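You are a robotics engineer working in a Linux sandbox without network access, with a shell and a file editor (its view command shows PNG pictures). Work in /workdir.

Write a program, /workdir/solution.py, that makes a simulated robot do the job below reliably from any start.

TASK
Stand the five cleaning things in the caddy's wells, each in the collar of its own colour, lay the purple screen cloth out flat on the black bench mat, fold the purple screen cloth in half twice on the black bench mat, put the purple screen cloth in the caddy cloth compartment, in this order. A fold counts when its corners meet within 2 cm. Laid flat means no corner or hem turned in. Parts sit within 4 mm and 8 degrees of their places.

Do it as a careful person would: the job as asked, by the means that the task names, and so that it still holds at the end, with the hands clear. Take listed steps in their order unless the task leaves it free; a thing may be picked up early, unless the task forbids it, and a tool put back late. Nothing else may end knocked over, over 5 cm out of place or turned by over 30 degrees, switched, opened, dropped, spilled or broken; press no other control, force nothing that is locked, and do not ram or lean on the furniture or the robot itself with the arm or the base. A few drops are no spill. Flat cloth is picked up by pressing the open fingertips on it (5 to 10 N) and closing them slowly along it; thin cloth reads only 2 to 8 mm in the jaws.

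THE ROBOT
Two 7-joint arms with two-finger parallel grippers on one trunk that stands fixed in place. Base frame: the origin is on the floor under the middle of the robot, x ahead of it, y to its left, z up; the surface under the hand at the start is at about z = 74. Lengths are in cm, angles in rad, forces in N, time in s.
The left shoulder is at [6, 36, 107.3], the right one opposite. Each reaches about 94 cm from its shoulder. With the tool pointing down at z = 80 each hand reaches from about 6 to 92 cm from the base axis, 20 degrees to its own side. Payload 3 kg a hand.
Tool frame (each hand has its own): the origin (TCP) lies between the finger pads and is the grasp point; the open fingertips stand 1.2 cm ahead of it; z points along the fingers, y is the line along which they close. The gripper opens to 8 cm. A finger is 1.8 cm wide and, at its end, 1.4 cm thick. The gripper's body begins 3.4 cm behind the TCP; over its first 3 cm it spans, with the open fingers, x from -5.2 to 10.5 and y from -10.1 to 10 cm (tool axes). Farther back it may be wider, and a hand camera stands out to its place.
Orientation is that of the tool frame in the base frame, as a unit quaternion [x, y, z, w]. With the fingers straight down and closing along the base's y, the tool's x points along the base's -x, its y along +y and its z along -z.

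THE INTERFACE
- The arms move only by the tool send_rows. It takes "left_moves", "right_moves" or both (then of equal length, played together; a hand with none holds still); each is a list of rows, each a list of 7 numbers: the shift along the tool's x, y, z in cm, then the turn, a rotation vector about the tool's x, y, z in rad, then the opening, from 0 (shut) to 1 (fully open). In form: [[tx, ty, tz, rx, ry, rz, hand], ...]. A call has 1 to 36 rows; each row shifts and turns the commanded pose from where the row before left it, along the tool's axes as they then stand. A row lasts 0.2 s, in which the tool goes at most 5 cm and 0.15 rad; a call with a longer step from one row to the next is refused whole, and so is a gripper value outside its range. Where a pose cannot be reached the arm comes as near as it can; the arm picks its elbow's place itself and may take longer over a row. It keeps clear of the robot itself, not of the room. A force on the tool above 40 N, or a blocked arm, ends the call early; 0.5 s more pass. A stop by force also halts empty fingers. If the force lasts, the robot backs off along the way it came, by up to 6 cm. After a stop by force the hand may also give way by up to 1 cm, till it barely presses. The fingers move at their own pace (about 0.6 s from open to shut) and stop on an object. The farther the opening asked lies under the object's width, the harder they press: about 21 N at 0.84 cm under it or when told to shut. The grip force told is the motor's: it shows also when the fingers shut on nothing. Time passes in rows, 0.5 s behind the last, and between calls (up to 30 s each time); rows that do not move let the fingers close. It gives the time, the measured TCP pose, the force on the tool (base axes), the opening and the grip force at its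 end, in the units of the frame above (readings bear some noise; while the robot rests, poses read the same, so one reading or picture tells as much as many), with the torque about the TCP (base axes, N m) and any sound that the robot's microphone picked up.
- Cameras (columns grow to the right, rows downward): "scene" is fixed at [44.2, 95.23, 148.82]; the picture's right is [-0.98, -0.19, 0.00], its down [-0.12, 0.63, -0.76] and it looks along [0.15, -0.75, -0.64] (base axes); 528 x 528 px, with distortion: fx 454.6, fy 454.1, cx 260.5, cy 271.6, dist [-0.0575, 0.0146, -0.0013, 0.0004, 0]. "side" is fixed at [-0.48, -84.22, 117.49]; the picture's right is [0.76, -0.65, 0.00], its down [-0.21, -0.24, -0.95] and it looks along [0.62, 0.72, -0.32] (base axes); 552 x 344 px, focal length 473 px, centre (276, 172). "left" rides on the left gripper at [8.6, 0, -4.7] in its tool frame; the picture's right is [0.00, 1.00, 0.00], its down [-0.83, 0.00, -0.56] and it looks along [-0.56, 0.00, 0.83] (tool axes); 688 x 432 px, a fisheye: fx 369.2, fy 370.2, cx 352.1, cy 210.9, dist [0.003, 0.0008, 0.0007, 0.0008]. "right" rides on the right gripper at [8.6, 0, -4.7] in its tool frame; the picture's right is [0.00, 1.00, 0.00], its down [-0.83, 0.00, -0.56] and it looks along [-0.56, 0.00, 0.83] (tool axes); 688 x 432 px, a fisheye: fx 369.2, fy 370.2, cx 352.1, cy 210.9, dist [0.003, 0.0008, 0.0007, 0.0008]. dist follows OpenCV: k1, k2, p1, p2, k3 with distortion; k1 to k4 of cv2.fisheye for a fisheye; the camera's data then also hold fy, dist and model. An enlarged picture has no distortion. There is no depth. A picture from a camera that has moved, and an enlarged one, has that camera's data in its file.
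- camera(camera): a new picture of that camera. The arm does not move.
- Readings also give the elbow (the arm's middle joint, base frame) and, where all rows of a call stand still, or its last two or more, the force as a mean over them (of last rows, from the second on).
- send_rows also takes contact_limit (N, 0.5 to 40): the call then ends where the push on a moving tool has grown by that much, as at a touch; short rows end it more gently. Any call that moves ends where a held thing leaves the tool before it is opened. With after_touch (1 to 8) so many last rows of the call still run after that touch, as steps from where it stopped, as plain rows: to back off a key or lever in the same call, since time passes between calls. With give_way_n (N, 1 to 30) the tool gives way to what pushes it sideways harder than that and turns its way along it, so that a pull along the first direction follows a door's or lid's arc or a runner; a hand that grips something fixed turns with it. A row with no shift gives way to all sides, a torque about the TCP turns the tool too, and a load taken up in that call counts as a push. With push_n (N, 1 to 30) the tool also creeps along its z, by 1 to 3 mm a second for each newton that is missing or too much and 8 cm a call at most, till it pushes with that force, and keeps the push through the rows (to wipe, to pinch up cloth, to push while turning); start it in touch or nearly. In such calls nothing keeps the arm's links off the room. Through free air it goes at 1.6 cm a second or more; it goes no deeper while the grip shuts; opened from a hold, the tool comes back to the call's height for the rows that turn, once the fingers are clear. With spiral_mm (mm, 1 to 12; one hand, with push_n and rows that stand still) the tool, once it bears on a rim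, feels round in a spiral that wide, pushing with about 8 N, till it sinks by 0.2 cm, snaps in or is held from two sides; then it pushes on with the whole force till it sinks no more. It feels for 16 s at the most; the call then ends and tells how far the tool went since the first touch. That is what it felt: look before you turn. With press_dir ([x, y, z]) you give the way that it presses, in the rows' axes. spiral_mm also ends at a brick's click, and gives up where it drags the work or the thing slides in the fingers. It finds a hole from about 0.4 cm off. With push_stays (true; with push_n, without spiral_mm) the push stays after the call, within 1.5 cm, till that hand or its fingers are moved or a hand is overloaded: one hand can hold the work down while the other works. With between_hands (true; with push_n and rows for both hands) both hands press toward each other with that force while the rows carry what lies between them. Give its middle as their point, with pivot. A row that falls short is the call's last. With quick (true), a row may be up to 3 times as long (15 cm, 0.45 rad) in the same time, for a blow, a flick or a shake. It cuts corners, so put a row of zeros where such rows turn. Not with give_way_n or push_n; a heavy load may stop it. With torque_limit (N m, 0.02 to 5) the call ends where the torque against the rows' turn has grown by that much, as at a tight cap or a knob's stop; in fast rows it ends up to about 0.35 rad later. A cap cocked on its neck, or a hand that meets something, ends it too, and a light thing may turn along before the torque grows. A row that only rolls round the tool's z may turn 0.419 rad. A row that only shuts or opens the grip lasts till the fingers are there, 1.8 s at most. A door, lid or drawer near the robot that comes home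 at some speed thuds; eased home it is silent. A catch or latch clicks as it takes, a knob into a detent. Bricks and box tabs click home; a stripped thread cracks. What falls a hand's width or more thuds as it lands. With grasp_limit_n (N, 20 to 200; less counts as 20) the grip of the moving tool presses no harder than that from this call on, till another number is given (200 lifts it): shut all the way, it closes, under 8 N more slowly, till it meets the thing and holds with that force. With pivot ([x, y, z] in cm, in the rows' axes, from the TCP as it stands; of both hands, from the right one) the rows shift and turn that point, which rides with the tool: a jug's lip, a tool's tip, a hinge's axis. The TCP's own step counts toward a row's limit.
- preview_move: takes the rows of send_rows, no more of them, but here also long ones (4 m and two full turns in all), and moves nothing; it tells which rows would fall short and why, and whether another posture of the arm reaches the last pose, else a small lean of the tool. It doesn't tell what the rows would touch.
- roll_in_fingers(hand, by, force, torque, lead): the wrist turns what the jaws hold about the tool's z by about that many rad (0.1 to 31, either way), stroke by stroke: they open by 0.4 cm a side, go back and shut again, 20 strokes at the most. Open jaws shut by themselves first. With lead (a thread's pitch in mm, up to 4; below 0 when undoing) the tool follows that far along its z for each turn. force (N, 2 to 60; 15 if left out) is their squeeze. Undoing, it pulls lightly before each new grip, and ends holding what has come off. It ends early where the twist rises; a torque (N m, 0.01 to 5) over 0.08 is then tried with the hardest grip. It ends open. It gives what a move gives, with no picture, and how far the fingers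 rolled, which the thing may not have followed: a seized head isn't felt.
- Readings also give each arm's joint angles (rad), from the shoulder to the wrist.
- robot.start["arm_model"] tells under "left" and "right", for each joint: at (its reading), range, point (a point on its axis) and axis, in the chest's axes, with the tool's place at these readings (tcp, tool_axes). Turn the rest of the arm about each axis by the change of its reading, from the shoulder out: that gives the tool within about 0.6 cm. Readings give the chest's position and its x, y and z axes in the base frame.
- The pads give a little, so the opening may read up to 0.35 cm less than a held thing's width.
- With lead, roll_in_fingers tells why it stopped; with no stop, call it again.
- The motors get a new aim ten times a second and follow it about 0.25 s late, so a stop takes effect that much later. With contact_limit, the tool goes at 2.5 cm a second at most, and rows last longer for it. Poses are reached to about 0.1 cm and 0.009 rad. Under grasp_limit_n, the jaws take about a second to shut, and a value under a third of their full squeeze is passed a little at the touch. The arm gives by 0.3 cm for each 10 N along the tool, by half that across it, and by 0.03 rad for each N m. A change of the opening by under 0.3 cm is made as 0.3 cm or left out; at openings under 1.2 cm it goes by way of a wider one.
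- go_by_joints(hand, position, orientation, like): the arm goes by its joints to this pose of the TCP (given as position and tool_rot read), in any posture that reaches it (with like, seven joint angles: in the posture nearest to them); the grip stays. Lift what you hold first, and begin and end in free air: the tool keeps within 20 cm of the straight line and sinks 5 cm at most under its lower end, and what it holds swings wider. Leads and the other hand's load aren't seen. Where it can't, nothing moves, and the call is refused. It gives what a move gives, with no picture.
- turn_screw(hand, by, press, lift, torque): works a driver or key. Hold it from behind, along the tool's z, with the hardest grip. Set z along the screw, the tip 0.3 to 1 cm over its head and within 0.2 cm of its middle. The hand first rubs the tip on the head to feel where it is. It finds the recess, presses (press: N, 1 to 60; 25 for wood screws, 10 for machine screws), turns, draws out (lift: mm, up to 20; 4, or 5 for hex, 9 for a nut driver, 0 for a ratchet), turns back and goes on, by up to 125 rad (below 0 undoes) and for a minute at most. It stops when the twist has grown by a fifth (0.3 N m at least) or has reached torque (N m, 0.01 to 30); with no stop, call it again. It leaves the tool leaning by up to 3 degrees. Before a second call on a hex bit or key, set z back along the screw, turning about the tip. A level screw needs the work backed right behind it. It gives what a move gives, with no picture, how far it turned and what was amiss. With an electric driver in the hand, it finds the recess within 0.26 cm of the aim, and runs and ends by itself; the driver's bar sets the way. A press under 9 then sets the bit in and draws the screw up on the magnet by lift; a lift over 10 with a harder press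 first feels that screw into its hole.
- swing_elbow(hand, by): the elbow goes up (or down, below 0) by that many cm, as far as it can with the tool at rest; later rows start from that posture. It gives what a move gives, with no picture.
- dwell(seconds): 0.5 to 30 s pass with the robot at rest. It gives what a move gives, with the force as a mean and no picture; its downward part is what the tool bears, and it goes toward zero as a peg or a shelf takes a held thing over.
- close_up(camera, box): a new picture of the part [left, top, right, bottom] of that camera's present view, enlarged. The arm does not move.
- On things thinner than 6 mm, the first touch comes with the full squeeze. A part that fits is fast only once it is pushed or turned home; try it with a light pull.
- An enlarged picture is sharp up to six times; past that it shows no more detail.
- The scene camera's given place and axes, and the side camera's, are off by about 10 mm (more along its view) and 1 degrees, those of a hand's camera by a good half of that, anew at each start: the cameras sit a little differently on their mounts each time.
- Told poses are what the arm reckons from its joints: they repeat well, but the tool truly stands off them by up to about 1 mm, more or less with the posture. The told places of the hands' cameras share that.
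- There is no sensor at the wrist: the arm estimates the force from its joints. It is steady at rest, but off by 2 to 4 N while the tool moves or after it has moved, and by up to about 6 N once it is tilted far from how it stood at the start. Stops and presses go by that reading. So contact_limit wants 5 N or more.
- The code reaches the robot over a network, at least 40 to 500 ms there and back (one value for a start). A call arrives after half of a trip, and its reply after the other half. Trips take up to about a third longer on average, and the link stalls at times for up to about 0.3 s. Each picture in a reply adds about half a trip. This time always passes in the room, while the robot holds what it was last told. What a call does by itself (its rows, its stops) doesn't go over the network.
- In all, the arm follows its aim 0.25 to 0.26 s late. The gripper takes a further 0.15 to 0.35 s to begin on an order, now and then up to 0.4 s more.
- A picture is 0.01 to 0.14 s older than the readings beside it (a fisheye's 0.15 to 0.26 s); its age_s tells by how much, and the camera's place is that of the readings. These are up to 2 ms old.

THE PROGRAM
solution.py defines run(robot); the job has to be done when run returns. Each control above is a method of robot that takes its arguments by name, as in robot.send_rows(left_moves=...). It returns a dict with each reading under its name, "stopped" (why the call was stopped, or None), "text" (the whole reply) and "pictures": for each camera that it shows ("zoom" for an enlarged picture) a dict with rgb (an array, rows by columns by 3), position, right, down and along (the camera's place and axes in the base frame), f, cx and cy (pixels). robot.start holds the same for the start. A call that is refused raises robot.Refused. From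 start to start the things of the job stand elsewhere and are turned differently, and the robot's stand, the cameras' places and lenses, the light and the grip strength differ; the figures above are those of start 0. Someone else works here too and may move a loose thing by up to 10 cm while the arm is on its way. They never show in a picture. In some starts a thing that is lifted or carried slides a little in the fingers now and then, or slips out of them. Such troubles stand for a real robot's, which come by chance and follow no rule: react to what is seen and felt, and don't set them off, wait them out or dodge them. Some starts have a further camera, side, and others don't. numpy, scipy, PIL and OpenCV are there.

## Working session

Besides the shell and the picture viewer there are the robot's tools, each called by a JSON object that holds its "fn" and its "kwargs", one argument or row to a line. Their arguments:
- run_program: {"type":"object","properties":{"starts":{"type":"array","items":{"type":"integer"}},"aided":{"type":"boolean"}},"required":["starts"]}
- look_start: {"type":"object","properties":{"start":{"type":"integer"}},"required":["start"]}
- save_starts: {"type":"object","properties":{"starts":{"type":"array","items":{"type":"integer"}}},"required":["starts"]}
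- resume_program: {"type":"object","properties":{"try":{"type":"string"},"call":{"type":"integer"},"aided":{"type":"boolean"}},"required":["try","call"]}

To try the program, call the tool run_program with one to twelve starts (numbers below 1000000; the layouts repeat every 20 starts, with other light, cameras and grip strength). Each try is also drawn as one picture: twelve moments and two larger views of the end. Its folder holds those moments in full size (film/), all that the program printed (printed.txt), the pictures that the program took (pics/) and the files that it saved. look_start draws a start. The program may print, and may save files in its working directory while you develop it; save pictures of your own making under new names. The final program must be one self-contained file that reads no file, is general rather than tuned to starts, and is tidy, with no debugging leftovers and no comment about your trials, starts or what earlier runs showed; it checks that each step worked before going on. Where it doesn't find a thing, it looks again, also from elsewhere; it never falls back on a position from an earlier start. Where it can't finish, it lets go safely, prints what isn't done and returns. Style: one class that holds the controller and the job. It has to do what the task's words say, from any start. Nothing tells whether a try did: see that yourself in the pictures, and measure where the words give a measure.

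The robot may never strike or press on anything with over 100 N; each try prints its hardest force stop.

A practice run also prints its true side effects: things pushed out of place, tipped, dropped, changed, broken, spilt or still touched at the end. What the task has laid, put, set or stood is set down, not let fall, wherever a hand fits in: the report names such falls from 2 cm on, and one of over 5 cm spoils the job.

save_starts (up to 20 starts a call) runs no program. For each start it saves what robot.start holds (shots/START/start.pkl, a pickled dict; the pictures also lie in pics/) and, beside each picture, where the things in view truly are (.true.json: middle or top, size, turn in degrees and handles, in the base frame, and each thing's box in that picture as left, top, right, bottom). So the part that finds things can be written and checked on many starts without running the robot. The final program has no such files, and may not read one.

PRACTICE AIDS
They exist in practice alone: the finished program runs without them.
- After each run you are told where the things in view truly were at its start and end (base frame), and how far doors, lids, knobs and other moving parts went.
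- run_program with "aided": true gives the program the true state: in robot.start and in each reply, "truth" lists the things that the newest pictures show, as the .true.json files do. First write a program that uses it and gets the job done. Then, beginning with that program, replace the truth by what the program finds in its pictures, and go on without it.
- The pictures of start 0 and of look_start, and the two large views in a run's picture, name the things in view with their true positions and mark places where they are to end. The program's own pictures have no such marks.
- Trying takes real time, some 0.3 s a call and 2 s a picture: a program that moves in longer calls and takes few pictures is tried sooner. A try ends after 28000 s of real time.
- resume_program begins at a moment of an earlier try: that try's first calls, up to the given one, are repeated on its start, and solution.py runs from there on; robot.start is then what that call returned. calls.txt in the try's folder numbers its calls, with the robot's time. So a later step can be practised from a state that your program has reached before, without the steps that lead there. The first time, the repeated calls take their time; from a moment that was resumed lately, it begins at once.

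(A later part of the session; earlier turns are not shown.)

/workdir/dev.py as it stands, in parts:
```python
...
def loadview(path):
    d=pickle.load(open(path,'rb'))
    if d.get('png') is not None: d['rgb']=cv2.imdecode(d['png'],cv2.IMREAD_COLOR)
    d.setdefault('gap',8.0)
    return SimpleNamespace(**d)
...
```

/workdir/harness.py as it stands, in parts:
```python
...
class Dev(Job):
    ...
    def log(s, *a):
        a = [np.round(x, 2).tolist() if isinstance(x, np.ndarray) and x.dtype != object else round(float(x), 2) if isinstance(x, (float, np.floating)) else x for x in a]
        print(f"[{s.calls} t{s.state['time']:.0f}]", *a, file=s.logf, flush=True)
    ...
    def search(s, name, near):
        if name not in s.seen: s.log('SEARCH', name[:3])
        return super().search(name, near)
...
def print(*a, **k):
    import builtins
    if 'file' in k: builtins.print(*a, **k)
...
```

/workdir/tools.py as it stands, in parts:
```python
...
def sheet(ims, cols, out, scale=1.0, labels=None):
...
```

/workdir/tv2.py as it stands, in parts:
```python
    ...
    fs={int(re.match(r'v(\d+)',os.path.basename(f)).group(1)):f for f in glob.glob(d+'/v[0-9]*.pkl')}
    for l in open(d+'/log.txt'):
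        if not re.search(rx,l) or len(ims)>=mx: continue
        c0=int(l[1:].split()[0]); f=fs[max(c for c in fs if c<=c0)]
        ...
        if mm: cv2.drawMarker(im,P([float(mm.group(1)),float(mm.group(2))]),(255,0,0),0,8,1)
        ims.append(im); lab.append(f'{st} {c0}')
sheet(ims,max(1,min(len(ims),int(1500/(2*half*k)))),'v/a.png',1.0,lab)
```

{"fn": "run_program", "kwargs": {
  "starts": [21,23,25,28,29,31,32,33,34,36,37,39],
  "aided": true
}}

```text
start 21: the program ran to its end; ended at 89 s after 57 calls; force stops 0; side effects: none; picture: runs/051_start21/film.png
truly, at the start (base frame, cm): blue screen spray middle [52.9, -37.1, 79.5], turned 47.0 degrees; red screen brush middle [52.3, 38.4, 78.5], turned -95.0 degrees; green polish jar middle [54.9, 53.0, 76.9], turned -134.0 degrees; yellow swab tube middle [50.2, -42.6, 78.0], turned 51.0 degrees; orange dust blower middle [78.0, -52.9, 79.2], turned 18.0 degrees; purple screen cloth middle [65.9, -50.5, 76.0], its own corners [[61.2, -40.0, 76.0], [65.8, -48.4, 74.1], [73.6, -52.0, 74.1], [67.4, -43.0, 74.5]], 21% lying open; black bench mat top [71.5, -4.0, 74.0], turned -90.0 degrees; caddy cloth compartment top [67.6, 38.5, 74.5], turned 90.0 degrees; screen care caddy middle [70.2, 38.5, 75.5], turned -90.0 degrees; caddy leaflet middle [94.9, 49.2, 87.3], turned -89.0 degrees
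truly, at the end (base frame, cm): blue screen spray middle [52.9, -37.1, 79.5], turned 47.0 degrees; red screen brush middle [52.3, 38.4, 78.5], turned -95.0 degrees; green polish jar middle [80.2, 38.3, 77.4], turned -134.0 degrees; yellow swab tube middle [58.3, 12.0, 75.2], turned 63.0 degrees; orange dust blower middle [78.0, -52.9, 79.2], turned 18.0 degrees; purple screen cloth middle [65.9, -50.5, 76.0], its own corners [[61.2, -40.0, 76.0], [65.8, -48.4, 74.1], [73.6, -52.0, 74.1], [67.4, -43.0, 74.5]], 21% lying open; black bench mat top [71.5, -4.0, 74.0], turned -90.0 degrees; caddy cloth compartment top [67.6, 38.5, 74.5], turned 90.0 degrees; screen care caddy middle [70.2, 38.5, 75.5], turned -90.0 degrees; green feed bar middle [51.9, 9.0, 45.7], turned 0.0 degrees
truly, parts that move: brown carton right bottom flap turns from 90 (shut) to 0 (open) degrees: -0 at the start, -0 to -0 on the way, -0 at the end; brown carton right wall turns from 90 (shut) to 0 (open) degrees: 2 at the start, 2 to 2 on the way, 2 at the end; brown carton back bottom flap turns from 90 (shut) to 0 (open) degrees: 0 at the start, 0 to 0 on the way, 0 at the end; brown carton back wall turns from 90 (shut) to 0 (open) degrees: 178 at the start, 178 to 178 on the way, 178 at the end; brown carton back top flap turns from 90 (shut) to 0 (open) degrees: 0 at the start, 0 to 0 on the way, 0 at the end

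start 23: the program ran to its end; ended at 1001 s after 413 calls; force stops 0; side effects: none; picture: runs/051_start23/film.png
truly, at the start (base frame, cm): blue screen spray middle [52.3, -22.4, 79.5], turned 48.0 degrees; red screen brush middle [54.4, 55.9, 78.5], turned -82.0 degrees; green polish jar middle [53.1, 45.2, 76.9], turned -123.0 degrees; yellow swab tube middle [55.7, -29.7, 78.0], turned 136.0 degrees; orange dust blower middle [80.6, -28.7, 79.2], turned 29.0 degrees; purple screen cloth middle [70.9, -33.6, 75.9], its own corners [[67.1, -23.6, 76.6], [70.9, -31.4, 74.1], [77.2, -35.2, 74.1], [69.5, -25.8, 77.5]], 21% lying open; black bench mat top [71.4, 11.0, 74.0], turned -90.0 degrees; caddy cloth compartment top [67.6, 53.5, 74.5], turned 90.0 degrees; screen care caddy middle [70.2, 53.5, 75.5], turned -90.0 degrees
truly, at the end (base frame, cm): blue screen spray middle [80.1, 60.9, 80.0], turned 47.0 degrees; red screen brush middle [80.2, 57.1, 79.0], turned -81.0 degrees; green polish jar middle [80.1, 53.3, 77.4], turned -122.0 degrees; yellow swab tube middle [80.1, 49.2, 78.5], turned 46.0 degrees; orange dust blower middle [80.2, 45.7, 79.7], turned 29.0 degrees; purple screen cloth middle [48.7, 2.9, 71.8], its own corners [[60.5, 16.2, 74.4], [48.1, 15.8, 58.8], [52.8, -2.9, 74.1], [55.6, -11.4, 74.1]], 47% lying open; black bench mat top [71.4, 11.0, 74.0], turned -90.0 degrees; caddy cloth compartment top [67.6, 53.5, 74.5], turned 90.0 degrees; screen care caddy middle [70.2, 53.5, 75.5], turned -90.0 degrees

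start 25: the program ran to its end; ended at 1001 s after 443 calls; force stops 0; side effects: none; picture: runs/051_start25/film.png
truly, at the start (base frame, cm): blue screen spray middle [42.6, -49.8, 79.5], turned 140.0 degrees; red screen brush middle [40.3, 33.4, 78.5], turned -108.0 degrees; green polish jar middle [41.0, 24.0, 76.9], turned 14.0 degrees; yellow swab tube middle [48.1, -45.2, 78.0], turned -30.0 degrees; orange dust blower middle [79.8, -52.2, 79.2], turned -153.0 degrees; purple screen cloth middle [58.4, -49.2, 75.9], its own corners [[55.3, -37.4, 77.5], [58.3, -46.9, 74.1], [64.1, -52.7, 74.2], [60.7, -40.8, 75.2]], 23% lying open; black bench mat top [61.4, -9.0, 74.0], turned -90.0 degrees; caddy cloth compartment top [57.6, 33.5, 74.5], turned 90.0 degrees; screen care caddy middle [60.2, 33.5, 75.5], turned -90.0 degrees
truly, at the end (base frame, cm): blue screen spray middle [70.2, 40.8, 80.0], turned 140.0 degrees; red screen brush middle [70.3, 37.2, 79.0], turned -109.0 degrees; green polish jar middle [70.1, 33.3, 77.4], turned -46.0 degrees; yellow swab tube middle [70.1, 29.1, 78.5], turned 60.0 degrees; orange dust blower middle [70.2, 25.6, 79.7], turned -152.0 degrees; purple screen cloth middle [44.9, -4.9, 72.9], its own corners [[36.0, 10.7, 66.2], [36.0, -20.0, 66.3], [59.4, -20.5, 74.1], [59.4, 10.7, 74.1]], 77% lying open; black bench mat top [61.4, -9.0, 74.0], turned -90.0 degrees; caddy cloth compartment top [57.6, 33.5, 74.5], turned 90.0 degrees; grey replacement remote middle [48.7, 55.5, 74.9], turned 2.0 degrees; screen care caddy middle [60.2, 33.5, 75.5], turned -90.0 degrees; red tape gun middle [56.1, 66.0, 76.9], turned 0.0 degrees

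start 28: the program ran to its end; ended at 640 s after 298 calls; force stops 0; side effects: none; picture: runs/051_start28/film.png
truly, at the start (base frame, cm): blue screen spray middle [45.0, -40.4, 79.5], turned 75.0 degrees; red screen brush middle [44.3, 36.8, 78.5], turned -84.0 degrees; green polish jar middle [48.6, 53.1, 76.9], turned 142.0 degrees; yellow swab tube middle [40.5, -45.1, 78.0], turned 85.0 degrees; orange dust blower middle [71.6, -41.3, 79.2], turned 130.0 degrees; purple screen cloth middle [60.8, -41.1, 76.2], its own corners [[52.2, -34.9, 76.1], [59.9, -39.4, 74.1], [68.0, -42.3, 74.1], [59.4, -32.7, 74.7]], 20% lying open; black bench mat top [61.5, -4.0, 74.0], turned -90.0 degrees; caddy cloth compartment top [57.6, 38.5, 74.5], turned 90.0 degrees; screen care caddy middle [60.2, 38.5, 75.5], turned -90.0 degrees; caddy leaflet middle [84.4, 38.3, 87.3], turned -90.0 degrees
truly, at the end (base frame, cm): blue screen spray middle [70.1, 46.0, 80.0], turned 76.0 degrees; red screen brush middle [70.1, 42.0, 79.0], turned -84.0 degrees; green polish jar middle [70.1, 38.3, 77.4], turned -173.0 degrees; yellow swab tube middle [70.1, 34.3, 78.5], turned 55.0 degrees; orange dust blower middle [70.2, 30.8, 79.7], turned 130.0 degrees; purple screen cloth middle [57.4, 38.9, 74.8], its own corners [[64.8, 31.2, 75.1], [63.9, 31.5, 74.6], [64.5, 31.1, 74.8], [64.6, 31.3, 74.9]], 26% lying open; black bench mat top [61.5, -4.0, 74.0], turned -90.0 degrees; caddy cloth compartment top [57.6, 38.5, 74.5], turned 90.0 degrees; screen care caddy middle [60.2, 38.5, 75.5], turned -90.0 degrees; grey replacement remote middle [48.7, 60.5, 74.9], turned 2.0 degrees; red tape gun middle [56.0, 71.1, 76.9], turned 0.0 degrees
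truly, parts that move: brown carton right bottom flap turns from 90 (shut) to 0 (open) degrees: -0 at the start, -0 to -0 on the way, -0 at the end; brown carton right wall turns from 90 (shut) to 0 (open) degrees: 2 at the start, 2 to 2 on the way, 2 at the end; brown carton back bottom flap turns from 90 (shut) to 0 (open) degrees: 0 at the start, 0 to 0 on the way, 0 at the end; brown carton back wall turns from 90 (shut) to 0 (open) degrees: 178 at the start, 178 to 178 on the way, 178 at the end; brown carton back top flap turns from 90 (shut) to 0 (open) degrees: 0 at the start, 0 to 0 on the way, 0 at the end

start 29: the program ran to its end; ended at 1001 s after 428 calls; force stops 0; side effects: none; picture: runs/051_start29/film.png
truly, at the start (base frame, cm): blue screen spray middle [36.8, -44.6, 79.5], turned 125.0 degrees; red screen brush middle [36.2, 27.3, 78.5], turned -118.0 degrees; green polish jar middle [36.4, 42.0, 76.9], turned 132.0 degrees; yellow swab tube middle [37.6, -54.9, 78.0], turned 137.0 degrees; orange dust blower middle [70.1, -44.0, 79.2], turned 25.0 degrees; purple screen cloth middle [54.7, -46.3, 76.6], its own corners [[47.7, -37.8, 75.5], [53.1, -46.2, 74.1], [62.5, -48.8, 74.2], [48.9, -40.1, 77.5]], 16% lying open; black bench mat top [56.5, -9.0, 74.0], turned -90.0 degrees; caddy cloth compartment top [52.6, 33.5, 74.5], turned 90.0 degrees; screen care caddy middle [55.2, 33.5, 75.5], turned -90.0 degrees
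truly, at the end (base frame, cm): blue screen spray middle [65.1, 40.9, 80.0], turned 50.0 degrees; red screen brush middle [65.2, 37.0, 79.0], turned 166.0 degrees; green polish jar middle [65.2, 33.2, 77.4], turned -154.0 degrees; yellow swab tube middle [65.1, 29.2, 78.5], turned 92.0 degrees; orange dust blower middle [65.1, 25.6, 79.7], turned 26.0 degrees; purple screen cloth middle [50.2, -7.1, 74.2], its own corners [[34.1, -22.2, 74.1], [64.9, -22.6, 74.1], [66.8, 8.0, 74.4], [35.6, 8.3, 74.8]], 96% lying open; black bench mat top [56.5, -9.0, 74.0], turned -90.0 degrees; caddy cloth compartment top [52.6, 33.5, 74.5], turned 90.0 degrees; screen care caddy middle [55.2, 33.5, 75.5], turned -90.0 degrees; caddy leaflet middle [79.7, 38.1, 87.3], turned -91.0 degrees
truly, parts that move: brown carton right bottom flap turns from 90 (shut) to 0 (open) degrees: -0 at the start, -0 to -0 on the way, -0 at the end; brown carton right wall turns from 90 (shut) to 0 (open) degrees: 2 at the start, 2 to 2 on the way, 2 at the end; brown carton back bottom flap turns from 90 (shut) to 0 (open) degrees: 0 at the start, 0 to 0 on the way, 0 at the end

start 31: the program ran to its end; ended at 1002 s after 553 calls; force stops 0; side effects: sc cloth on the floor; picture: runs/051_start31/film.png
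truly, at the start (base frame, cm): blue screen spray middle [51.3, -39.4, 79.5], turned 42.0 degrees; red screen brush middle [46.5, 35.4, 78.5], turned -110.0 degrees; green polish jar middle [47.9, 49.7, 76.9], turned 70.0 degrees; yellow swab tube middle [50.8, -32.0, 78.0], turned 141.0 degrees; orange dust blower middle [84.8, -34.7, 79.2], turned 163.0 degrees; purple screen cloth middle [61.3, -40.0, 75.9], its own corners [[54.5, -30.9, 75.9], [61.8, -39.2, 74.1], [66.6, -44.6, 74.1], [64.1, -29.7, 74.1]], 24% lying open; black bench mat top [66.4, 1.0, 74.0], turned -90.0 degrees; caddy cloth compartment top [62.6, 43.5, 74.5], turned 90.0 degrees; screen care caddy middle [65.2, 43.5, 75.5], turned -90.0 degrees
truly, at the end (base frame, cm): blue screen spray middle [75.1, 50.8, 80.0], turned 43.0 degrees; red screen brush middle [75.1, 47.1, 79.0], turned -109.0 degrees; green polish jar middle [75.2, 43.3, 77.4], turned 71.0 degrees; yellow swab tube middle [75.2, 39.2, 78.5], turned -155.0 degrees; orange dust blower middle [75.2, 35.7, 79.7], turned 166.0 degrees; purple screen cloth middle [35.3, -1.6, 0.9], its own corners [[38.2, 15.2, 0.1], [40.1, -8.6, 3.1], [24.5, -12.6, 0.1], [21.0, 6.4, 0.1]], 48% lying open; black bench mat top [66.4, 1.0, 74.0], turned -90.0 degrees; caddy cloth compartment top [62.6, 43.5, 74.5], turned 90.0 degrees; screen care caddy middle [65.2, 43.5, 75.5], turned -90.0 degrees; grey replacement remote middle [53.7, 65.5, 74.9], turned 2.0 degrees
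truly, parts that move: brown carton right bottom flap turns from 90 (shut) to 0 (open) degrees: -0 at the start, -0 to -0 on the way, -0 at the end

start 32: the program ran to its end; ended at 97 s after 57 calls; force stops 0; side effects: none; picture: runs/051_start32/film.png
truly, at the start (base frame, cm): blue screen spray middle [50.5, -32.2, 79.5], turned -37.0 degrees; red screen brush middle [52.2, 50.2, 78.5], turned -118.0 degrees; green polish jar middle [52.7, 41.5, 76.9], turned -129.0 degrees; yellow swab tube middle [53.7, -40.4, 78.0], turned -47.0 degrees; orange dust blower middle [83.8, -28.1, 79.2], turned -92.0 degrees; purple screen cloth middle [65.6, -31.4, 76.0], its own corners [[56.4, -25.0, 76.9], [63.9, -29.8, 74.1], [72.9, -32.9, 74.9], [62.2, -26.1, 76.9]], 24% lying open; black bench mat top [71.4, 6.0, 74.0], turned -90.0 degrees; caddy cloth compartment top [67.6, 48.5, 74.5], turned 90.0 degrees; screen care caddy middle [70.2, 48.5, 75.5], turned -90.0 degrees
truly, at the end (base frame, cm): blue screen spray middle [50.5, -32.2, 79.5], turned -37.0 degrees; red screen brush middle [52.2, 50.2, 78.5], turned -118.0 degrees; green polish jar middle [80.1, 48.3, 77.4], turned 171.0 degrees; yellow swab tube middle [48.5, 14.8, 75.1], turned -109.0 degrees; orange dust blower middle [83.8, -28.1, 79.2], turned -92.0 degrees; purple screen cloth middle [65.6, -31.4, 76.0], its own corners [[56.4, -25.0, 76.9], [63.9, -29.8, 74.1], [72.9, -32.9, 74.9], [62.2, -26.1, 76.9]], 24% lying open; black bench mat top [71.4, 6.0, 74.0], turned -90.0 degrees; caddy cloth compartment top [67.6, 48.5, 74.5], turned 90.0 degrees; screen care caddy middle [70.2, 48.5, 75.5], turned -90.0 degrees; green signal board middle [63.2, -69.0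, 76.3], turned 0.0 degrees; green feed bar middle [51.9, 19.0, 45.7], turned 0.0 degrees; white support pin middle [51.9, 2.5, 45.4], turned 90.0 degrees

start 33: the program ran to its end; ended at 1001 s after 447 calls; force stops 0; side effects: sc cloth on the floor; picture: runs/051_start33/film.png
truly, at the start (base frame, cm): blue screen spray middle [52.1, -57.9, 79.5], turned 126.0 degrees; red screen brush middle [46.4, 24.9, 78.5], turned -70.0 degrees; green polish jar middle [45.4, 40.0, 76.9], turned -111.0 degrees; yellow swab tube middle [47.2, -51.8, 78.0], turned -130.0 degrees; orange dust blower middle [88.9, -42.6, 79.2], turned 137.0 degrees; purple screen cloth middle [68.0, -51.6, 75.6], its own corners [[60.5, -41.6, 76.2], [65.9, -48.8, 74.1], [73.8, -53.1, 74.1], [68.6, -43.6, 74.1]], 26% lying open; black bench mat top [66.5, -9.0, 74.0], turned -90.0 degrees; caddy cloth compartment top [62.6, 33.5, 74.5], turned 90.0 degrees; screen care caddy middle [65.2, 33.5, 75.5], turned -90.0 degrees; caddy leaflet middle [89.7, 44.0, 87.3], turned -90.0 degrees
truly, at the end (base frame, cm): blue screen spray middle [75.1, 40.9, 80.0], turned 119.0 degrees; red screen brush middle [75.1, 37.1, 79.0], turned -70.0 degrees; green polish jar middle [75.2, 33.3, 77.4], turned -112.0 degrees; yellow swab tube middle [75.1, 29.2, 78.5], turned -115.0 degrees; orange dust blower middle [75.1, 25.7, 79.7], turned 138.0 degrees; purple screen cloth middle [42.6, 2.7, 10.5], its own corners [[39.7, 14.4, 0.6], [38.2, -10.0, 8.5], [54.6, 3.5, 14.3], [47.4, 10.2, 16.4]], 22% lying open; black bench mat top [66.5, -9.0, 74.0], turned -90.0 degrees; caddy cloth compartment top [62.6, 33.5, 74.5], turned 90.0 degrees; grey replacement remote middle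 [53.7, 55.5, 74.9], turned 2.0 degrees; screen care caddy middle [65.2, 33.5, 75.5], turned -90.0 degrees; red tape gun middle [61.0, 66.1, 76.9], turned 0.0 degrees
truly, parts that move: brown carton right bottom flap turns from 90 (shut) to 0 (open) degrees: -0 at the start, -0 to -0 on the way, -0 at the end

start 34: the program ran to its end; ended at 212 s after 126 calls; force stops 0; side effects: none; picture: runs/051_start34/film.png
truly, at the start (base frame, cm): blue screen spray middle [44.0, -36.5, 79.5], turned 14.0 degrees; red screen brush middle [44.8, 45.5, 78.5], turned -96.0 degrees; green polish jar middle [47.3, 34.6, 76.9], turned 151.0 degrees; yellow swab tube middle [51.1, -47.0, 78.0], turned -176.0 degrees; orange dust blower middle [93.2, -43.1, 79.2], turned 143.0 degrees; purple screen cloth middle [63.8, -41.0, 76.2], its own corners [[57.4, -31.9, 76.2], [63.8, -38.8, 74.1], [71.1, -40.7, 74.2], [61.8, -36.6, 76.4]], 18% lying open; black bench mat top [66.4, 1.0, 74.0], turned -90.0 degrees; caddy cloth compartment top [62.6, 43.5, 74.5], turned 90.0 degrees; screen care caddy middle [65.2, 43.5, 75.5], turned -90.0 degrees
truly, at the end (base frame, cm): blue screen spray middle [44.0, -36.5, 79.5], turned 14.0 degrees; red screen brush middle [75.1, 47.1, 79.0], turned -97.0 degrees; green polish jar middle [75.1, 43.3, 77.4], turned 91.0 degrees; yellow swab tube middle [75.1, 39.2, 78.5], turned 169.0 degrees; orange dust blower middle [48.8, 24.5, 75.7], turned 88.0 degrees; purple screen cloth middle [63.8, -41.0, 76.2], its own corners [[57.4, -31.9, 76.2], [63.8, -38.8, 74.1], [71.1, -40.7, 74.2], [61.8, -36.6, 76.4]], 18% lying open; black bench mat top [66.4, 1.0, 74.0], turned -90.0 degrees; caddy cloth compartment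 top [62.6, 43.5, 74.5], turned 90.0 degrees; screen care caddy middle [65.2, 43.5, 75.5], turned -90.0 degrees; green feed bar middle [46.9, 14.0, 45.7], turned 0.0 degrees

start 36: the program ran to its end; ended at 814 s after 336 calls; force stops 0; side effects: none; picture: runs/051_start36/film.png
truly, at the start (base frame, cm): blue screen spray middle [49.0, -44.2, 79.5], turned 11.0 degrees; red screen brush middle [47.2, 42.1, 78.5], turned -93.0 degrees; green polish jar middle [47.5, 56.6, 76.9], turned 54.0 degrees; yellow swab tube middle [50.1, -31.9, 78.0], turned 110.0 degrees; orange dust blower middle [83.3, -42.2, 79.2], turned 60.0 degrees; purple screen cloth middle [61.5, -43.7, 75.9], its own corners [[55.4, -34.0, 76.0], [62.1, -41.3, 74.1], [70.2, -45.8, 74.1], [59.0, -36.4, 78.3]], 22% lying open; black bench mat top [66.4, 1.0, 74.0], turned -90.0 degrees; caddy cloth compartment top [62.6, 43.5, 74.5], turned 90.0 degrees; screen care caddy middle [65.2, 43.5, 75.5], turned -90.0 degrees; caddy leaflet middle [89.6, 54.0, 87.3], turned -90.0 degrees; grey replacement remote middle [53.7, 65.5, 74.9], turned 2.0 degrees
truly, at the end (base frame, cm): blue screen spray middle [75.1, 51.0, 80.0], turned 12.0 degrees; red screen brush middle [75.1, 47.2, 79.0], turned -93.0 degrees; green polish jar middle [75.1, 43.2, 77.4], turned 123.0 degrees; yellow swab tube middle [75.1, 39.3, 78.5], turned 111.0 degrees; orange dust blower middle [75.2, 35.7, 79.7], turned 59.0 degrees; purple screen cloth middle [62.3, 42.8, 74.8], its own corners [[69.5, 35.9, 74.9], [68.7, 35.6, 74.6], [69.1, 34.7, 74.9], [69.2, 34.8, 75.1]], 27% lying open; black bench mat top [66.4, 1.0, 74.0], turned -90.0 degrees; caddy cloth compartment top [62.6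, 43.5, 74.5], turned 90.0 degrees; screen care caddy middle [65.2, 43.5, 75.5], turned -90.0 degrees; grey replacement remote middle [53.7, 65.5, 74.9], turned 2.0 degrees
truly, parts that move: brown carton right bottom flap turns from 90 (shut) to 0 (open) degrees: -0 at the start, -0 to -0 on the way, -0 at the end; brown carton right wall turns from 90 (shut) to 0 (open) degrees: 2 at the start, 2 to 2 on the way, 2 at the end; brown carton back bottom flap turns from 90 (shut) to 0 (open) degrees: 0 at the start, 0 to 0 on the way, 0 at the end; brown carton back wall turns from 90 (shut) to 0 (open) degrees: 178 at the start, 178 to 178 on the way, 178 at the end

start 37: the program ran to its end; ended at 1000 s after 525 calls; force stops 0; side effects: none; picture: runs/051_start37/film.png
truly, at the start (base frame, cm): blue screen spray middle [41.1, -38.7, 79.5], turned 53.0 degrees; red screen brush middle [41.9, 37.4, 78.5], turned -89.0 degrees; green polish jar middle [39.4, 31.1, 76.9], turned -62.0 degrees; yellow swab tube middle [41.1, -47.2, 78.0], turned -172.0 degrees; orange dust blower middle [81.7, -39.7, 79.2], turned -12.0 degrees; purple screen cloth middle [56.3, -45.0, 75.9], its own corners [[49.5, -35.9, 75.9], [56.8, -44.1, 74.1], [61.6, -49.5, 74.1], [59.2, -34.7, 74.1]], 24% lying open; black bench mat top [61.5, -4.0, 74.0], turned -90.0 degrees; caddy cloth compartment top [57.6, 38.5, 74.5], turned 90.0 degrees; screen care caddy middle [60.2, 38.5, 75.5], turned -90.0 degrees
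truly, at the end (base frame, cm): blue screen spray middle [70.1, 45.9, 80.0], turned 53.0 degrees; red screen brush middle [70.1, 42.1, 79.0], turned -89.0 degrees; green polish jar middle [70.1, 38.3, 77.4], turned -121.0 degrees; yellow swab tube middle [70.1, 34.2, 78.5], turned 128.0 degrees; orange dust blower middle [70.2, 30.6, 79.7], turned -12.0 degrees; purple screen cloth middle [44.6, -1.4, 73.2], its own corners [[59.7, 13.2, 74.1], [53.1, 1.3, 74.2], [33.9, -12.7, 66.1], [36.2, 11.0, 66.3]], 59% lying open; black bench mat top [61.5, -4.0, 74.0], turned -90.0 degrees; caddy cloth compartment top [57.6, 38.5, 74.5], turned 90.0 degrees; green feed bar middle [41.9, 9.0, 45.7], turned 0.0 degrees; white support pin middle [41.9, -7.5, 45.4], turned 90.0 degrees; white support pin middle [41.9, -12.1, 45.4], turned 90.0 degrees; screen care caddy middle [60.2, 38.5, 75.5], turned -90.0 degrees; grey replacement remote middle [48.7, 60.5, 74.9], turned 2.0 degrees; white support pin middle [41.9, -16.7, 45.4], turned 90.0 degrees; short light strip middle [58.9, 15.4, 45.6], turned 0.0 degrees; short light strip middle [58.9, 20.0, 45.6], turned -180.0 degrees

start 39: the program ran to its end; ended at 1001 s after 438 calls; force stops 0; side effects: none; picture: runs/051_start39/film.png
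truly, at the start (base frame, cm): blue screen spray middle [50.8, -35.8, 79.5], turned 96.0 degrees; red screen brush middle [52.4, 51.0, 78.5], turned -96.0 degrees; green polish jar middle [52.4, 39.7, 76.9], turned 94.0 degrees; yellow swab tube middle [55.8, -31.7, 78.0], turned -172.0 degrees; orange dust blower middle [79.0, -29.4, 79.2], turned 10.0 degrees; purple screen cloth middle [70.5, -37.7, 75.8], its own corners [[68.2, -26.3, 77.4], [70.5, -35.1, 74.1], [76.0, -45.3, 74.1], [75.6, -30.0, 74.5]], 24% lying open; black bench mat top [71.4, 6.0, 74.0], turned -90.0 degrees; caddy cloth compartment top [67.6, 48.5, 74.5], turned 90.0 degrees; screen care caddy middle [70.2, 48.5, 75.5], turned -90.0 degrees
truly, at the end (base frame, cm): blue screen spray middle [80.1, 55.9, 80.0], turned 96.0 degrees; red screen brush middle [80.2, 52.0, 79.0], turned -95.0 degrees; green polish jar middle [80.1, 48.2, 77.4], turned 48.0 degrees; yellow swab tube middle [80.1, 44.2, 78.5], turned -82.0 degrees; orange dust blower middle [80.1, 40.6, 79.7], turned 8.0 degrees; purple screen cloth middle [50.5, 4.8, 72.7], its own corners [[68.7, 17.3, 74.2], [44.9, 14.6, 67.8], [43.7, -11.7, 64.6], [46.8, 10.6, 67.1]], 36% lying open; black bench mat top [71.4, 6.0, 74.0], turned -90.0 degrees; caddy cloth compartment top [67.6, 48.5, 74.5], turned 90.0 degrees; screen care caddy middle [70.2, 48.5, 75.5], turned -90.0 degrees; grey replacement remote middle [58.7, 70.5, 74.9], turned 2.0 degrees; green feed bar middle [51.9, 19.0, 45.7], turned 0.0 degrees
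```

```bash
cd /workdir; python3 seq.py 51 70 | cut -c1-1100; for s in 21 32 34; do echo == $s; tail -n 7 runs/051_start$s/log.txt | cut -c1-200; done
```

```text
start21 LOST END89
start23 | 166:B0(0.21) toss 9/0.3 37/1.8 hold_across s35.3 29/0.4 hold_along s28.6 lay draw_back | 237:B1(1.0) fold_once | 253:B2(0.51)d0.5 fold_again | 280:B0(0.34) 36/0.1 hold_across s38.5 23/0.4 hold_along s25.3 lay draw_back | 342:B0(0.92) 33/0.3 hold_across s26.9 hold_along s27.1 lay !not_lie_open | 377:B0(0.46) 30/3.9 hold_across s26.7 hold_along s26.8 lay !not_lie_open END1001
start25 | 171:B0(0.23) toss 6/0.4 35/0.3 hold_across s38.0 29/0.2 hold_along s28.3 lay draw_back | 240:B1(1.0) fold_once | 256:B2(0.5)d0.8 fold_again | 282:B0(0.33) 36/0.6 hold_across s30.7 25/0.4 !reach_the_cloth | 326:B0(0.73) 36/0.1 hold_across s39.1 23/0.9 hold_along s24.2 lay draw_back | 386:B0(0.86) take_hem s28.4 lay draw_back | 422:B1(1.0) take_hem s28.5 lay END1000
start28 | 166:B0(0.2) toss 2/0.3 38/0.3 hold_across s39.0 29/0.0 hold_along s28.3 lay draw_back | 234:B1(1.0) fold_once | 250:B2(0.51)d0.8 fold_again | 277:B4(0.26)d1.1 | 282:B4(0.26)d1.1 stow | 295:B4(0.26)d1.1 DONE640 END640
start29 | 167:B0(0.16) toss 10/9.0 23/0.6 !would_have_met | 199:B0(0.33) toss 2/0.3 32/3.1 pf !had_been_seen | 240:B0(0.46) toss 6/0.4 36/2.0 hold_across s34.9 29/0.2 hold_along s28.3 lay draw_back | 314:B1(0.95) fold_once | 330:B0(0.51) 27/1.2 !reach_the_cloth | 354:B0(0.31) 37/0.3 hold_across s36.4 22/0.3 hold_along s24.7 lay draw_back | 416:B1(0.96) smooth | 424:B1(0.96) END1001
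start31 | 165:B0(0.24) toss 6/0.3 pf LOST 37/0.3 hold_across s37.7 28/0.2 hold_along s28.2 lay draw_back | 244:B1(0.99) fold_once | 260:B2(0.51)d1.9 pf !not_be_pinched | 281:B0(0.47) 25/9.2 hold_across !would_have_met | 308:B0(0.42) 29/0.2 hold_across s27.2 hold_along s27.0 lay !not_lie_open END1002
start32 LOST END96
start33 | 159:B0(0.26) toss 10/0.3 39/0.7 hold_across s38.4 30/0.2 hold_along s28.4 lay draw_back | 230:B1(0.99) fold_once | 246:B2(0.5)d0.3 fold_again | 272:B0(0.33) pf pf 30/6.0 hold_across s31.7 18/0.4 !corner_lay_free | 326:B0(0.68) 36/0.1 hold_across s38.2 23/0.2 hold_along s25.2 lay draw_back | 384:B0(0.8) take_hem !on_the_way | 408:B0(0.36) 33/2.2 hold_across s28.8 hold_along s28.1 lay !not_lie_open END1001
start34 LOST END212
start36 | 165:B0(0.22) toss 9/0.3 38/0.3 hold_across s36.2 29/0.1 hold_along s28.4 lay draw_back | 232:B1(1.0) smooth | 237:B1(1.0) take_hem s28.4 lay draw_back | 273:B1(1.0) fold_once | 289:B2(0.52)d0.7 fold_again | 315:B4(0.27)d0.9 | 320:B4(0.27)d0.9 stow | 333:B4(0.27)d1.3 DONE814 END814
start37 | 160:B0(0.24) toss 20/0.1 38/0.2 hold_across s38.0 24/0.2 pf hold_along s24.5 lay !not_lie_open | 229:B0(0.59) pf pf pf | 259:B0(0.59) pf pf pf | 289:B0(0.59) pf pf pf | 319:B0(0.59) pf pf pf | 349:B0(0.59) pf pf pf | 379:B0(0.59) pf pf pf | 409:B0(0.59) pf pf pf | 439:B0(0.59) pf pf pf | 469:B0(0.59) pf pf pf | 499:B0(0.59) pf pf pf END1000
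start39 | 163:B0(0.24) toss 7/0.3 38/0.2 hold_across s39.2 29/0.1 hold_along s28.4 lay draw_back | 232:B1(0.99) fold_once | 248:B2(0.5)d0.5 fold_again | 276:B0(0.36) 38/0.6 hold_across s34.8 24/0.4 pf LOST hold_along s24.9 lay !not_lie_open | 340:B0(0.36) pf pf pf | 373:B0(0.36) pf pf pf | 405:B0(0.36) pf pf pf | 437:B0(0.36) END1000
== 21
[42 t56] INSERT gre True
[50 t70] PICK right yel (60, 8) [50.23, -42.53] -> ok w 2.23 
[52 t79] STOP stopped in row 28 (right hand): the held thing left the tool; the commanded pose is now the measured one
[52 t79]   CARRY LOST yellow swab tube [54.29, 14.13, 85.19] 0.0
[57 t89] PICK left yel (0, 8) [54.39, 14.17] -> None w 4.7 ([58.3, 12.0, 75.2], 90)
[57 t89] r = getattr(Job, name)(s, *a, **k) | File "solution.py", line 898, in stock_caddy | self.advance(missing[0]) | File "solution.py", line 864, in advance | raise Unfinished("lying") | RuntimeEr
[57 t89] END
== 32
[40 t60] INSERT gre True
[49 t76] PICK right yel (75, 8) [53.74, -40.54] -> ok w 2.2 
[51 t85] STOP stopped in row 24 (right hand): the held thing left the tool; the commanded pose is now the measured one
[51 t85]   CARRY LOST yellow swab tube [54.49, 13.95, 89.92] 0.0
[57 t96] PICK left yel (0, 8) [54.49, 13.95] -> None w 4.68 ([48.5, 14.8, 75.1], 90)
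[57 t96] r = getattr(Job, name)(s, *a, **k) | File "solution.py", line 898, in stock_caddy | self.advance(missing[0]) | File "solution.py", line 864, in advance | raise Unfinished("lying") | RuntimeEr
[57 t96] END
== 34
[118 t198] PICK left ora (0, 8) [49.31, 14.9] -> ok w 0.75 
[120 t203] STOP stopped in row 7 (left hand): the held thing left the tool; the commanded pose is now the measured one
[120 t203]   CARRY LOST orange dust blower [59.73, 26.29, 92.81] 0.0
[120 t203] INSERT ora False
[126 t212] PICK left ora (0, 8) [49.21, 14.79] -> None w 3.33 ([48.8, 24.5, 75.7], 86)
[126 t212] r = getattr(Job, name)(s, *a, **k) | File "solution.py", line 898, in stock_caddy | self.advance(missing[0]) | File "solution.py", line 864, in advance | raise Unfinished("lying") | Runtime
[126 t212] END
```

```bash
cd /workdir; for s in 23 25 28 31 33 36 39; do echo == $s $(head -1 runs/051_start$s/log.txt); sed -n '/FOLD_ONCE/,/FOLD_AGAIN\|TROUBLE/{p}' runs/051_start$s/log.txt | head -9 | tail -n 8| cut -c1-170; grep -A2 FOLD_AGAIN runs/051_start$s/log.txt | tail -n 2 | cut -c1-170;  done; python3 tv2.py 51 'hem moved' - 12 8 20
```

```text
== 23 [0 t0] RUCK 2.2 LEAN 11
[253 t568] BOX 2 at [60.3, 3.0] size [16.5, 32.3] fill 0.95 gaps [0.4, 0.5, 0.3, 0.3] | open 0.51 top 75.1 d [0.5, 0.5, 30.9, 31.1, 31.3, 31.5] z 75.1
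[253 t568]   LAY4 strip (0.4 0.2 0.1) (0.5 31.1 0.7) (0.3 31.5 1.0) max 31.5
[262 t590]   hem moved 0.04
[262 t590]   LAY4 rucked (0.3 0.4 0.1) (0.5 31.1 0.7) (0.3 31.3 1.0) max 31.3
[267 t605] pinch ok l 0.49 22.1 r 0.14 30.2
[270 t621]   LAY4 held (6.8 -14.5 -0.5) (2.6 0.7 0.6) (6.9 -14.6 -0.5) max 16.2
[270 t621]    widths 0.21 0.1 13.6 30.7
[275 t630] FOLD_AGAIN done
[280 t641] BOX 0 at [56.9, 6.9] size [23.5, 21.4] fill 0.67 gaps [2.5, 0.0, 0.8, 1.4] | open 0.34 top 77.2 d [0.1, 2.9, 15.8, 15.9, 16.1, 16.2] z 75.2
[293 t679]   trailing [60.4, -3.5] 94 0.8 dist 35.6 err 0.1
== 25 [0 t0] RUCK 1.8 LEAN 7
[256 t527] BOX 2 at [50.3, -5.2] size [16.4, 32.3] fill 0.95 gaps [0.4, 0.6, 0.3, 0.3] | open 0.5 top 74.8 d [0.3, 0.8, 31.2, 31.3, 31.4, 31.5] z 74.8
[256 t527]   LAY4 strip (0.4 -0.1 0.7) (0.0 31.2 0.0) (-0.2 31.4 0.2) max 31.5
[266 t548]   hem moved 0.0
[266 t548]   LAY4 rucked (0.4 -0.1 0.7) (0.0 31.2 0.0) (-0.2 31.3 0.2) max 31.4
[271 t564] pinch ok l 0.18 15.9 r 0.18 31.7
[274 t579]   LAY4 held (5.1 -5.4 -0.9) (-0.4 7.6 -0.8) (5.0 -5.7 -0.8) max 14.4
[274 t579]    widths 0.18 0.21 16.4 31.8
[279 t587] FOLD_AGAIN done
[282 t595] BOX 0 at [48.1, -2.2] size [21.3, 20.2] fill 0.75 gaps [2.5, 2.0, 0.1, 0.4] | open 0.33 top 76.7 d [0.4, 7.5, 7.5, 7.7, 14.1, 14.3] z 75.0
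[296 t628]   trailing [49.8, -10.8] 90 3.5 dist 36.5 err 0.6
== 28 [0 t0] RUCK 1.8 LEAN 11
[250 t522] BOX 2 at [50.4, -2.0] size [16.3, 32.2] fill 0.96 gaps [0.4, 0.5, 0.2, 0.2] | open 0.51 top 74.7 d [0.2, 0.8, 31.1, 31.3, 31.4, 31.6] z 74.6
[250 t522]   LAY4 strip (0.5 0.3 0.5) (0.1 31.4 0.1) (0.0 31.6 0.2) max 31.6
[260 t544]   hem moved 0.4
[260 t544]   LAY4 rucked (0.4 0.6 0.5) (0.1 31.4 0.1) (-0.1 31.3 0.2) max 31.4
[265 t560] pinch ok l 0.21 9.4 r 0.34 25.2
[269 t577]   LAY4 held (1.0 0.5 -0.1) (0.1 -0.1 0.1) (0.1 -0.1 0.2) max 1.1
[269 t577]    widths 0.21 0.34 9.0 24.6
[274 t584] FOLD_AGAIN done
[277 t593] BOX 4 at [51.1, -1.9] size [16.4, 16.2] fill 0.95 gaps [0.3, 0.2, 1.0, 0.3] | open 0.26 top 76.0 d [0.1, 0.2, 0.2, 1.1, 1.1, 1.1] z 74.4
[277 t593]   LAY4 box (1.0 0.5 -0.1) (0.1 -0.1 0.1) (0.1 -0.1 0.2) max 1.1
== 31 [0 t0] RUCK 1.8 LEAN 7
[257 t501] FOLD_ONCE done
[260 t509] BOX 2 at [55.5, -2.4] size [16.2, 32.4] fill 0.97 gaps [0.2, 0.6, 0.2, 0.2] | open 0.51 top 75.5 d [0.9, 1.9, 30.6, 31.3, 31.5, 32.2] z 74.6
[260 t509]   LAY4 strip (1.7 -0.8 0.0) (-0.3 30.6 0.0) (-0.4 31.3 0.5) max 32.2
[269 t530]   hem moved 0.76
[269 t530]   LAY4 rucked (1.8 -1.4 0.0) (-0.1 29.9 0.0) (-0.3 29.8 0.2) max 31.4
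[274 t542] pinch FAILED l 0.19 25.2 r 0.0 19.3
[276 t546] TROUBLE the folded cloth could not be pinched
== 33 [0 t0] RUCK 1.4 LEAN 11
[246 t496] BOX 2 at [55.4, -5.1] size [16.7, 32.2] fill 0.95 gaps [0.4, 0.8, 0.2, 0.2] | open 0.5 top 74.7 d [0.1, 0.3, 31.2, 31.2, 31.3, 31.3] z 74.4
[246 t496]   LAY4 strip (0.1 0.0 0.3) (-0.1 31.2 0.0) (-0.2 31.3 0.0) max 31.3
[255 t516]   hem moved 0.2
[255 t516]   LAY4 rucked (0.0 0.2 0.3) (0.0 31.2 0.0) (-0.3 31.1 0.0) max 31.2
[260 t530] pinch ok l 0.18 24.0 r 0.12 24.0
[264 t546]   LAY4 held (6.3 -12.9 -0.5) (1.6 5.0 1.5) (6.8 -13.9 -0.5) max 19.7
[264 t546]    widths 0.18 0.12 24.1 24.5
[269 t553] FOLD_AGAIN done
[272 t562] BOX 0 at [51.9, -1.4] size [23.1, 21.2] fill 0.69 gaps [1.2, 0.1, 0.6, 1.1] | open 0.33 top 77.1 d [1.1, 5.4, 14.4, 15.5, 18.5, 19.6] z 76.1
[279 t576] pinch FAILED r 0.0 18.5
== 36 [0 t0] RUCK 1.4 LEAN 7
[289 t687] BOX 2 at [55.4, -2.1] size [16.4, 32.2] fill 0.97 gaps [0.7, 0.4, 0.2, 0.2] | open 0.52 top 74.7 d [0.2, 0.7, 30.8, 30.9, 31.4, 31.5] z 74.4
[289 t687]   LAY4 strip (0.2 0.6 0.3) (0.1 31.4 0.0) (0.3 31.5 0.1) max 31.5
[298 t710]   hem moved 0.06
[298 t710]   LAY4 rucked (0.2 1.0 0.3) (0.1 31.3 0.0) (0.1 31.2 0.1) max 31.3
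[303 t726] pinch ok l 0.2 13.9 r 0.3 6.5
[307 t745]   LAY4 held (0.8 0.3 -0.3) (0.1 0.0 0.2) (0.4 0.5 0.1) max 0.9
[307 t745]    widths 0.2 0.43 14.2 9.2
[312 t754] FOLD_AGAIN done
[315 t763] BOX 4 at [55.6, -1.5] size [16.6, 16.3] fill 0.95 gaps [0.4, 0.4, 1.2, 0.8] | open 0.27 top 76.0 d [0.1, 0.6, 0.6, 0.6, 0.9, 0.9] z 74.5
[315 t763]   LAY4 box (0.8 0.3 -0.3) (0.0 0.0 0.1) (0.4 0.4 0.1) max 0.9
== 39 [0 t0] RUCK 1.4 LEAN 11
[248 t561] BOX 2 at [60.3, -2.1] size [16.4, 32.2] fill 0.96 gaps [0.4, 0.5, 0.2, 0.3] | open 0.5 top 74.8 d [0.2, 0.5, 31.1, 31.2, 31.3, 31.4] z 74.5
[248 t561]   LAY4 strip (0.3 -0.2 0.4) (0.0 31.1 0.0) (-0.1 31.2 0.1) max 31.4
[257 t584]   hem moved 0.25
[257 t584]   LAY4 rucked (0.2 0.2 0.4) (0.0 31.1 0.0) (-0.2 30.8 0.0) max 31.1
[262 t598] pinch ok l 0.17 38.7 r 0.17 39.4
[266 t616]   LAY4 held (6.9 -11.9 -0.5) (1.9 8.0 -0.5) (6.7 -12.1 -0.5) max 20.7
[266 t616]    widths 0.19 0.17 38.8 39.2
[271 t624] FOLD_AGAIN done
[276 t636] BOX 0 at [57.6, 2.6] size [23.0, 22.7] fill 0.69 gaps [0.8, 0.0, 0.1, 0.4] | open 0.36 top 77.1 d [0.2, 8.3, 13.6, 13.7, 20.5, 20.6] z 74.6
[288 t672]   trailing [66.6, -5.8] 90 3.5 dist 38.5 err 0.6
```

View /workdir/v/a.png

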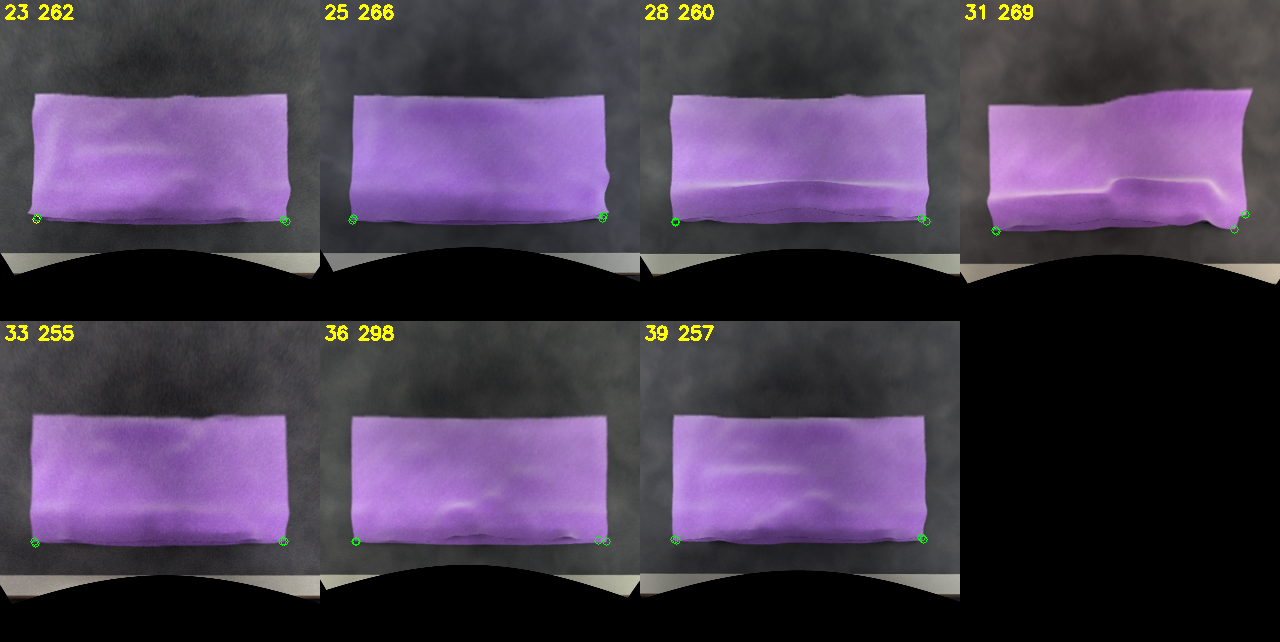

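```bash
cd /workdir; python3 - <<'E'
from dev import *
from tools import sheet
ims=[];lab=[]
for s,c in ((23,262),(25,266),(28,260),(31,269),(33,255),(36,298),(39,257)):
    v=loadview(f'runs/051_start{s}/v{c}_right.pkl')
    if s==23: print(v.state['right_position'], v.origin, v.axes)
    im=v.rgb[20:170,150:560].astype(np.float32); m=np.percentile(im[...,2],90)
    ims.append(cv2.resize(np.clip(im*220/m,0,255).astype(np.uint8),None,fx=1.8,fy=1.8,interpolation=cv2.INTER_CUBIC)); lab.append(str(s))
sheet(ims,2,'v/a.png',1.0,lab)
E
```

```text
[53.05, 3.1, 88.99] [43.39  3.12 90.88] [[ 5.59700565e-03  6.10371016e-01  7.92095889e-01]
 [ 9.99977941e-01 -5.83300938e-04 -6.61643656e-03]
 [-3.57645083e-03  7.92115448e-01 -6.10360816e-01]]
```

View /workdir/v/a.png

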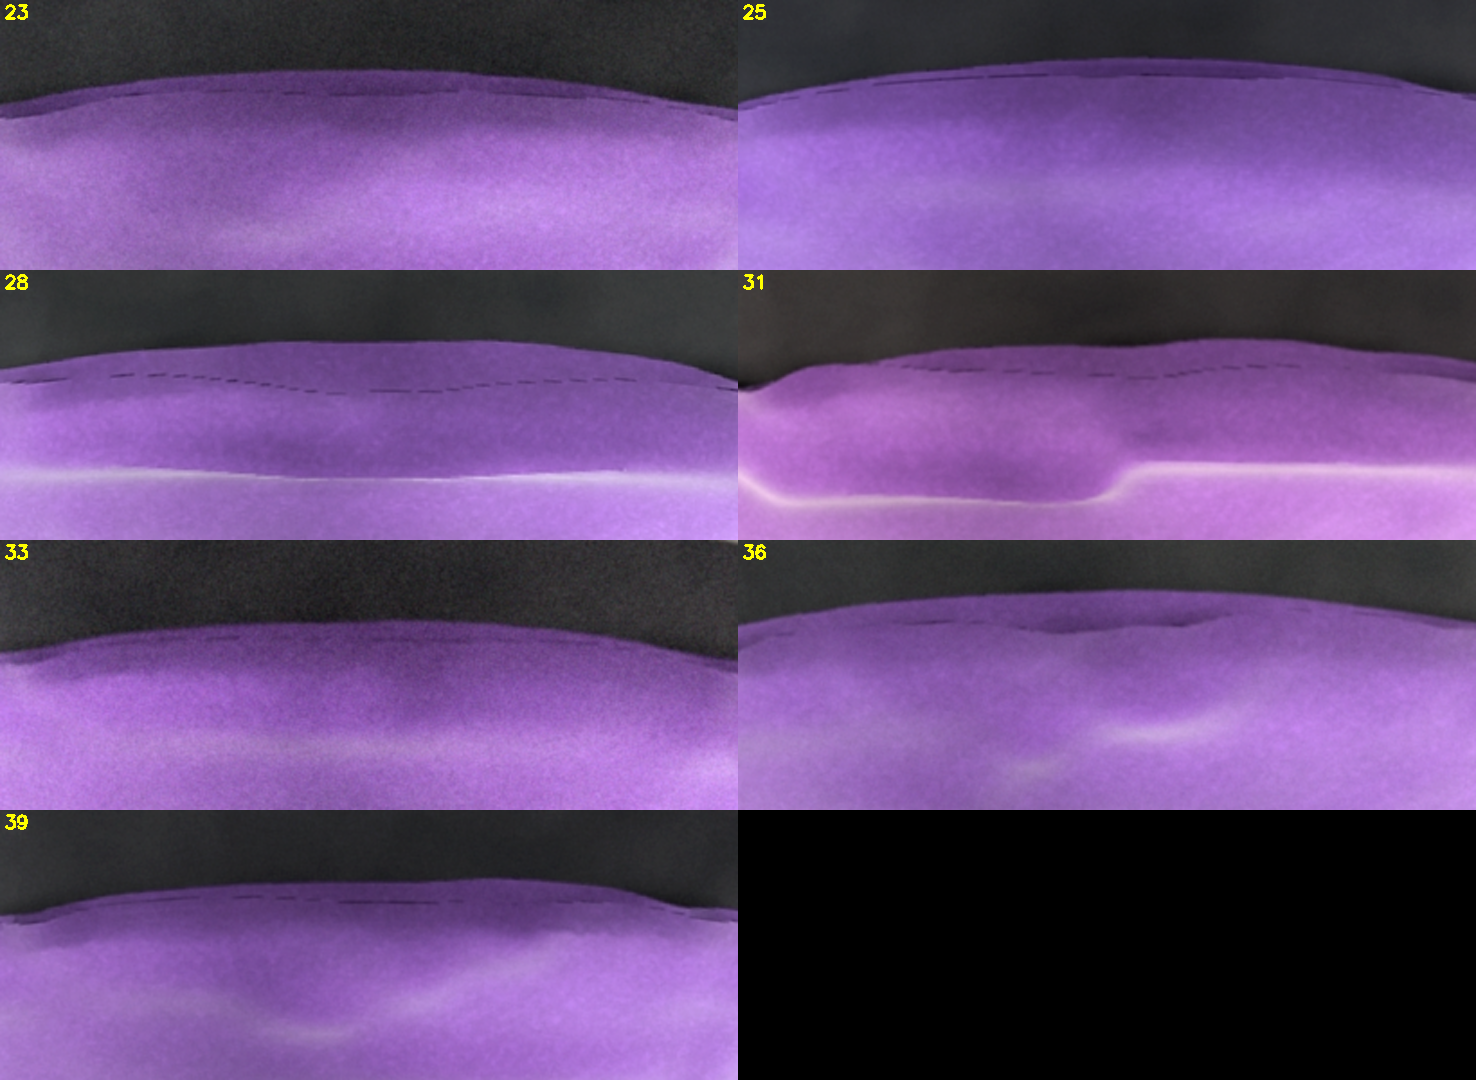

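```bash
cd /workdir; python3 - <<'E'
s=open('tv2.py').read()
s=s.replace("""    for l in open(d+'/log.txt'):
        if not re.search(rx,l) or""","""    LL=open(d+'/log.txt').read().split('\\n')
    for pl,l in zip(['']+LL,LL):
        if not (re.search(rx.split('>>')[0],pl) and re.search(rx.split('>>')[1],l) if '>>' in rx else re.search(rx,l)) or""")
s=s.replace("        ims.append(im);","        cv2.drawMarker(im,P(v.state['right_position']),(0,255,255),1,8,1)\n        ims.append(im);")
open('tv2.py','w').write(s)
E
python3 tv2.py 51 'stretch>>trailing' - 20 5.5 27
```

```text
(no output)
```

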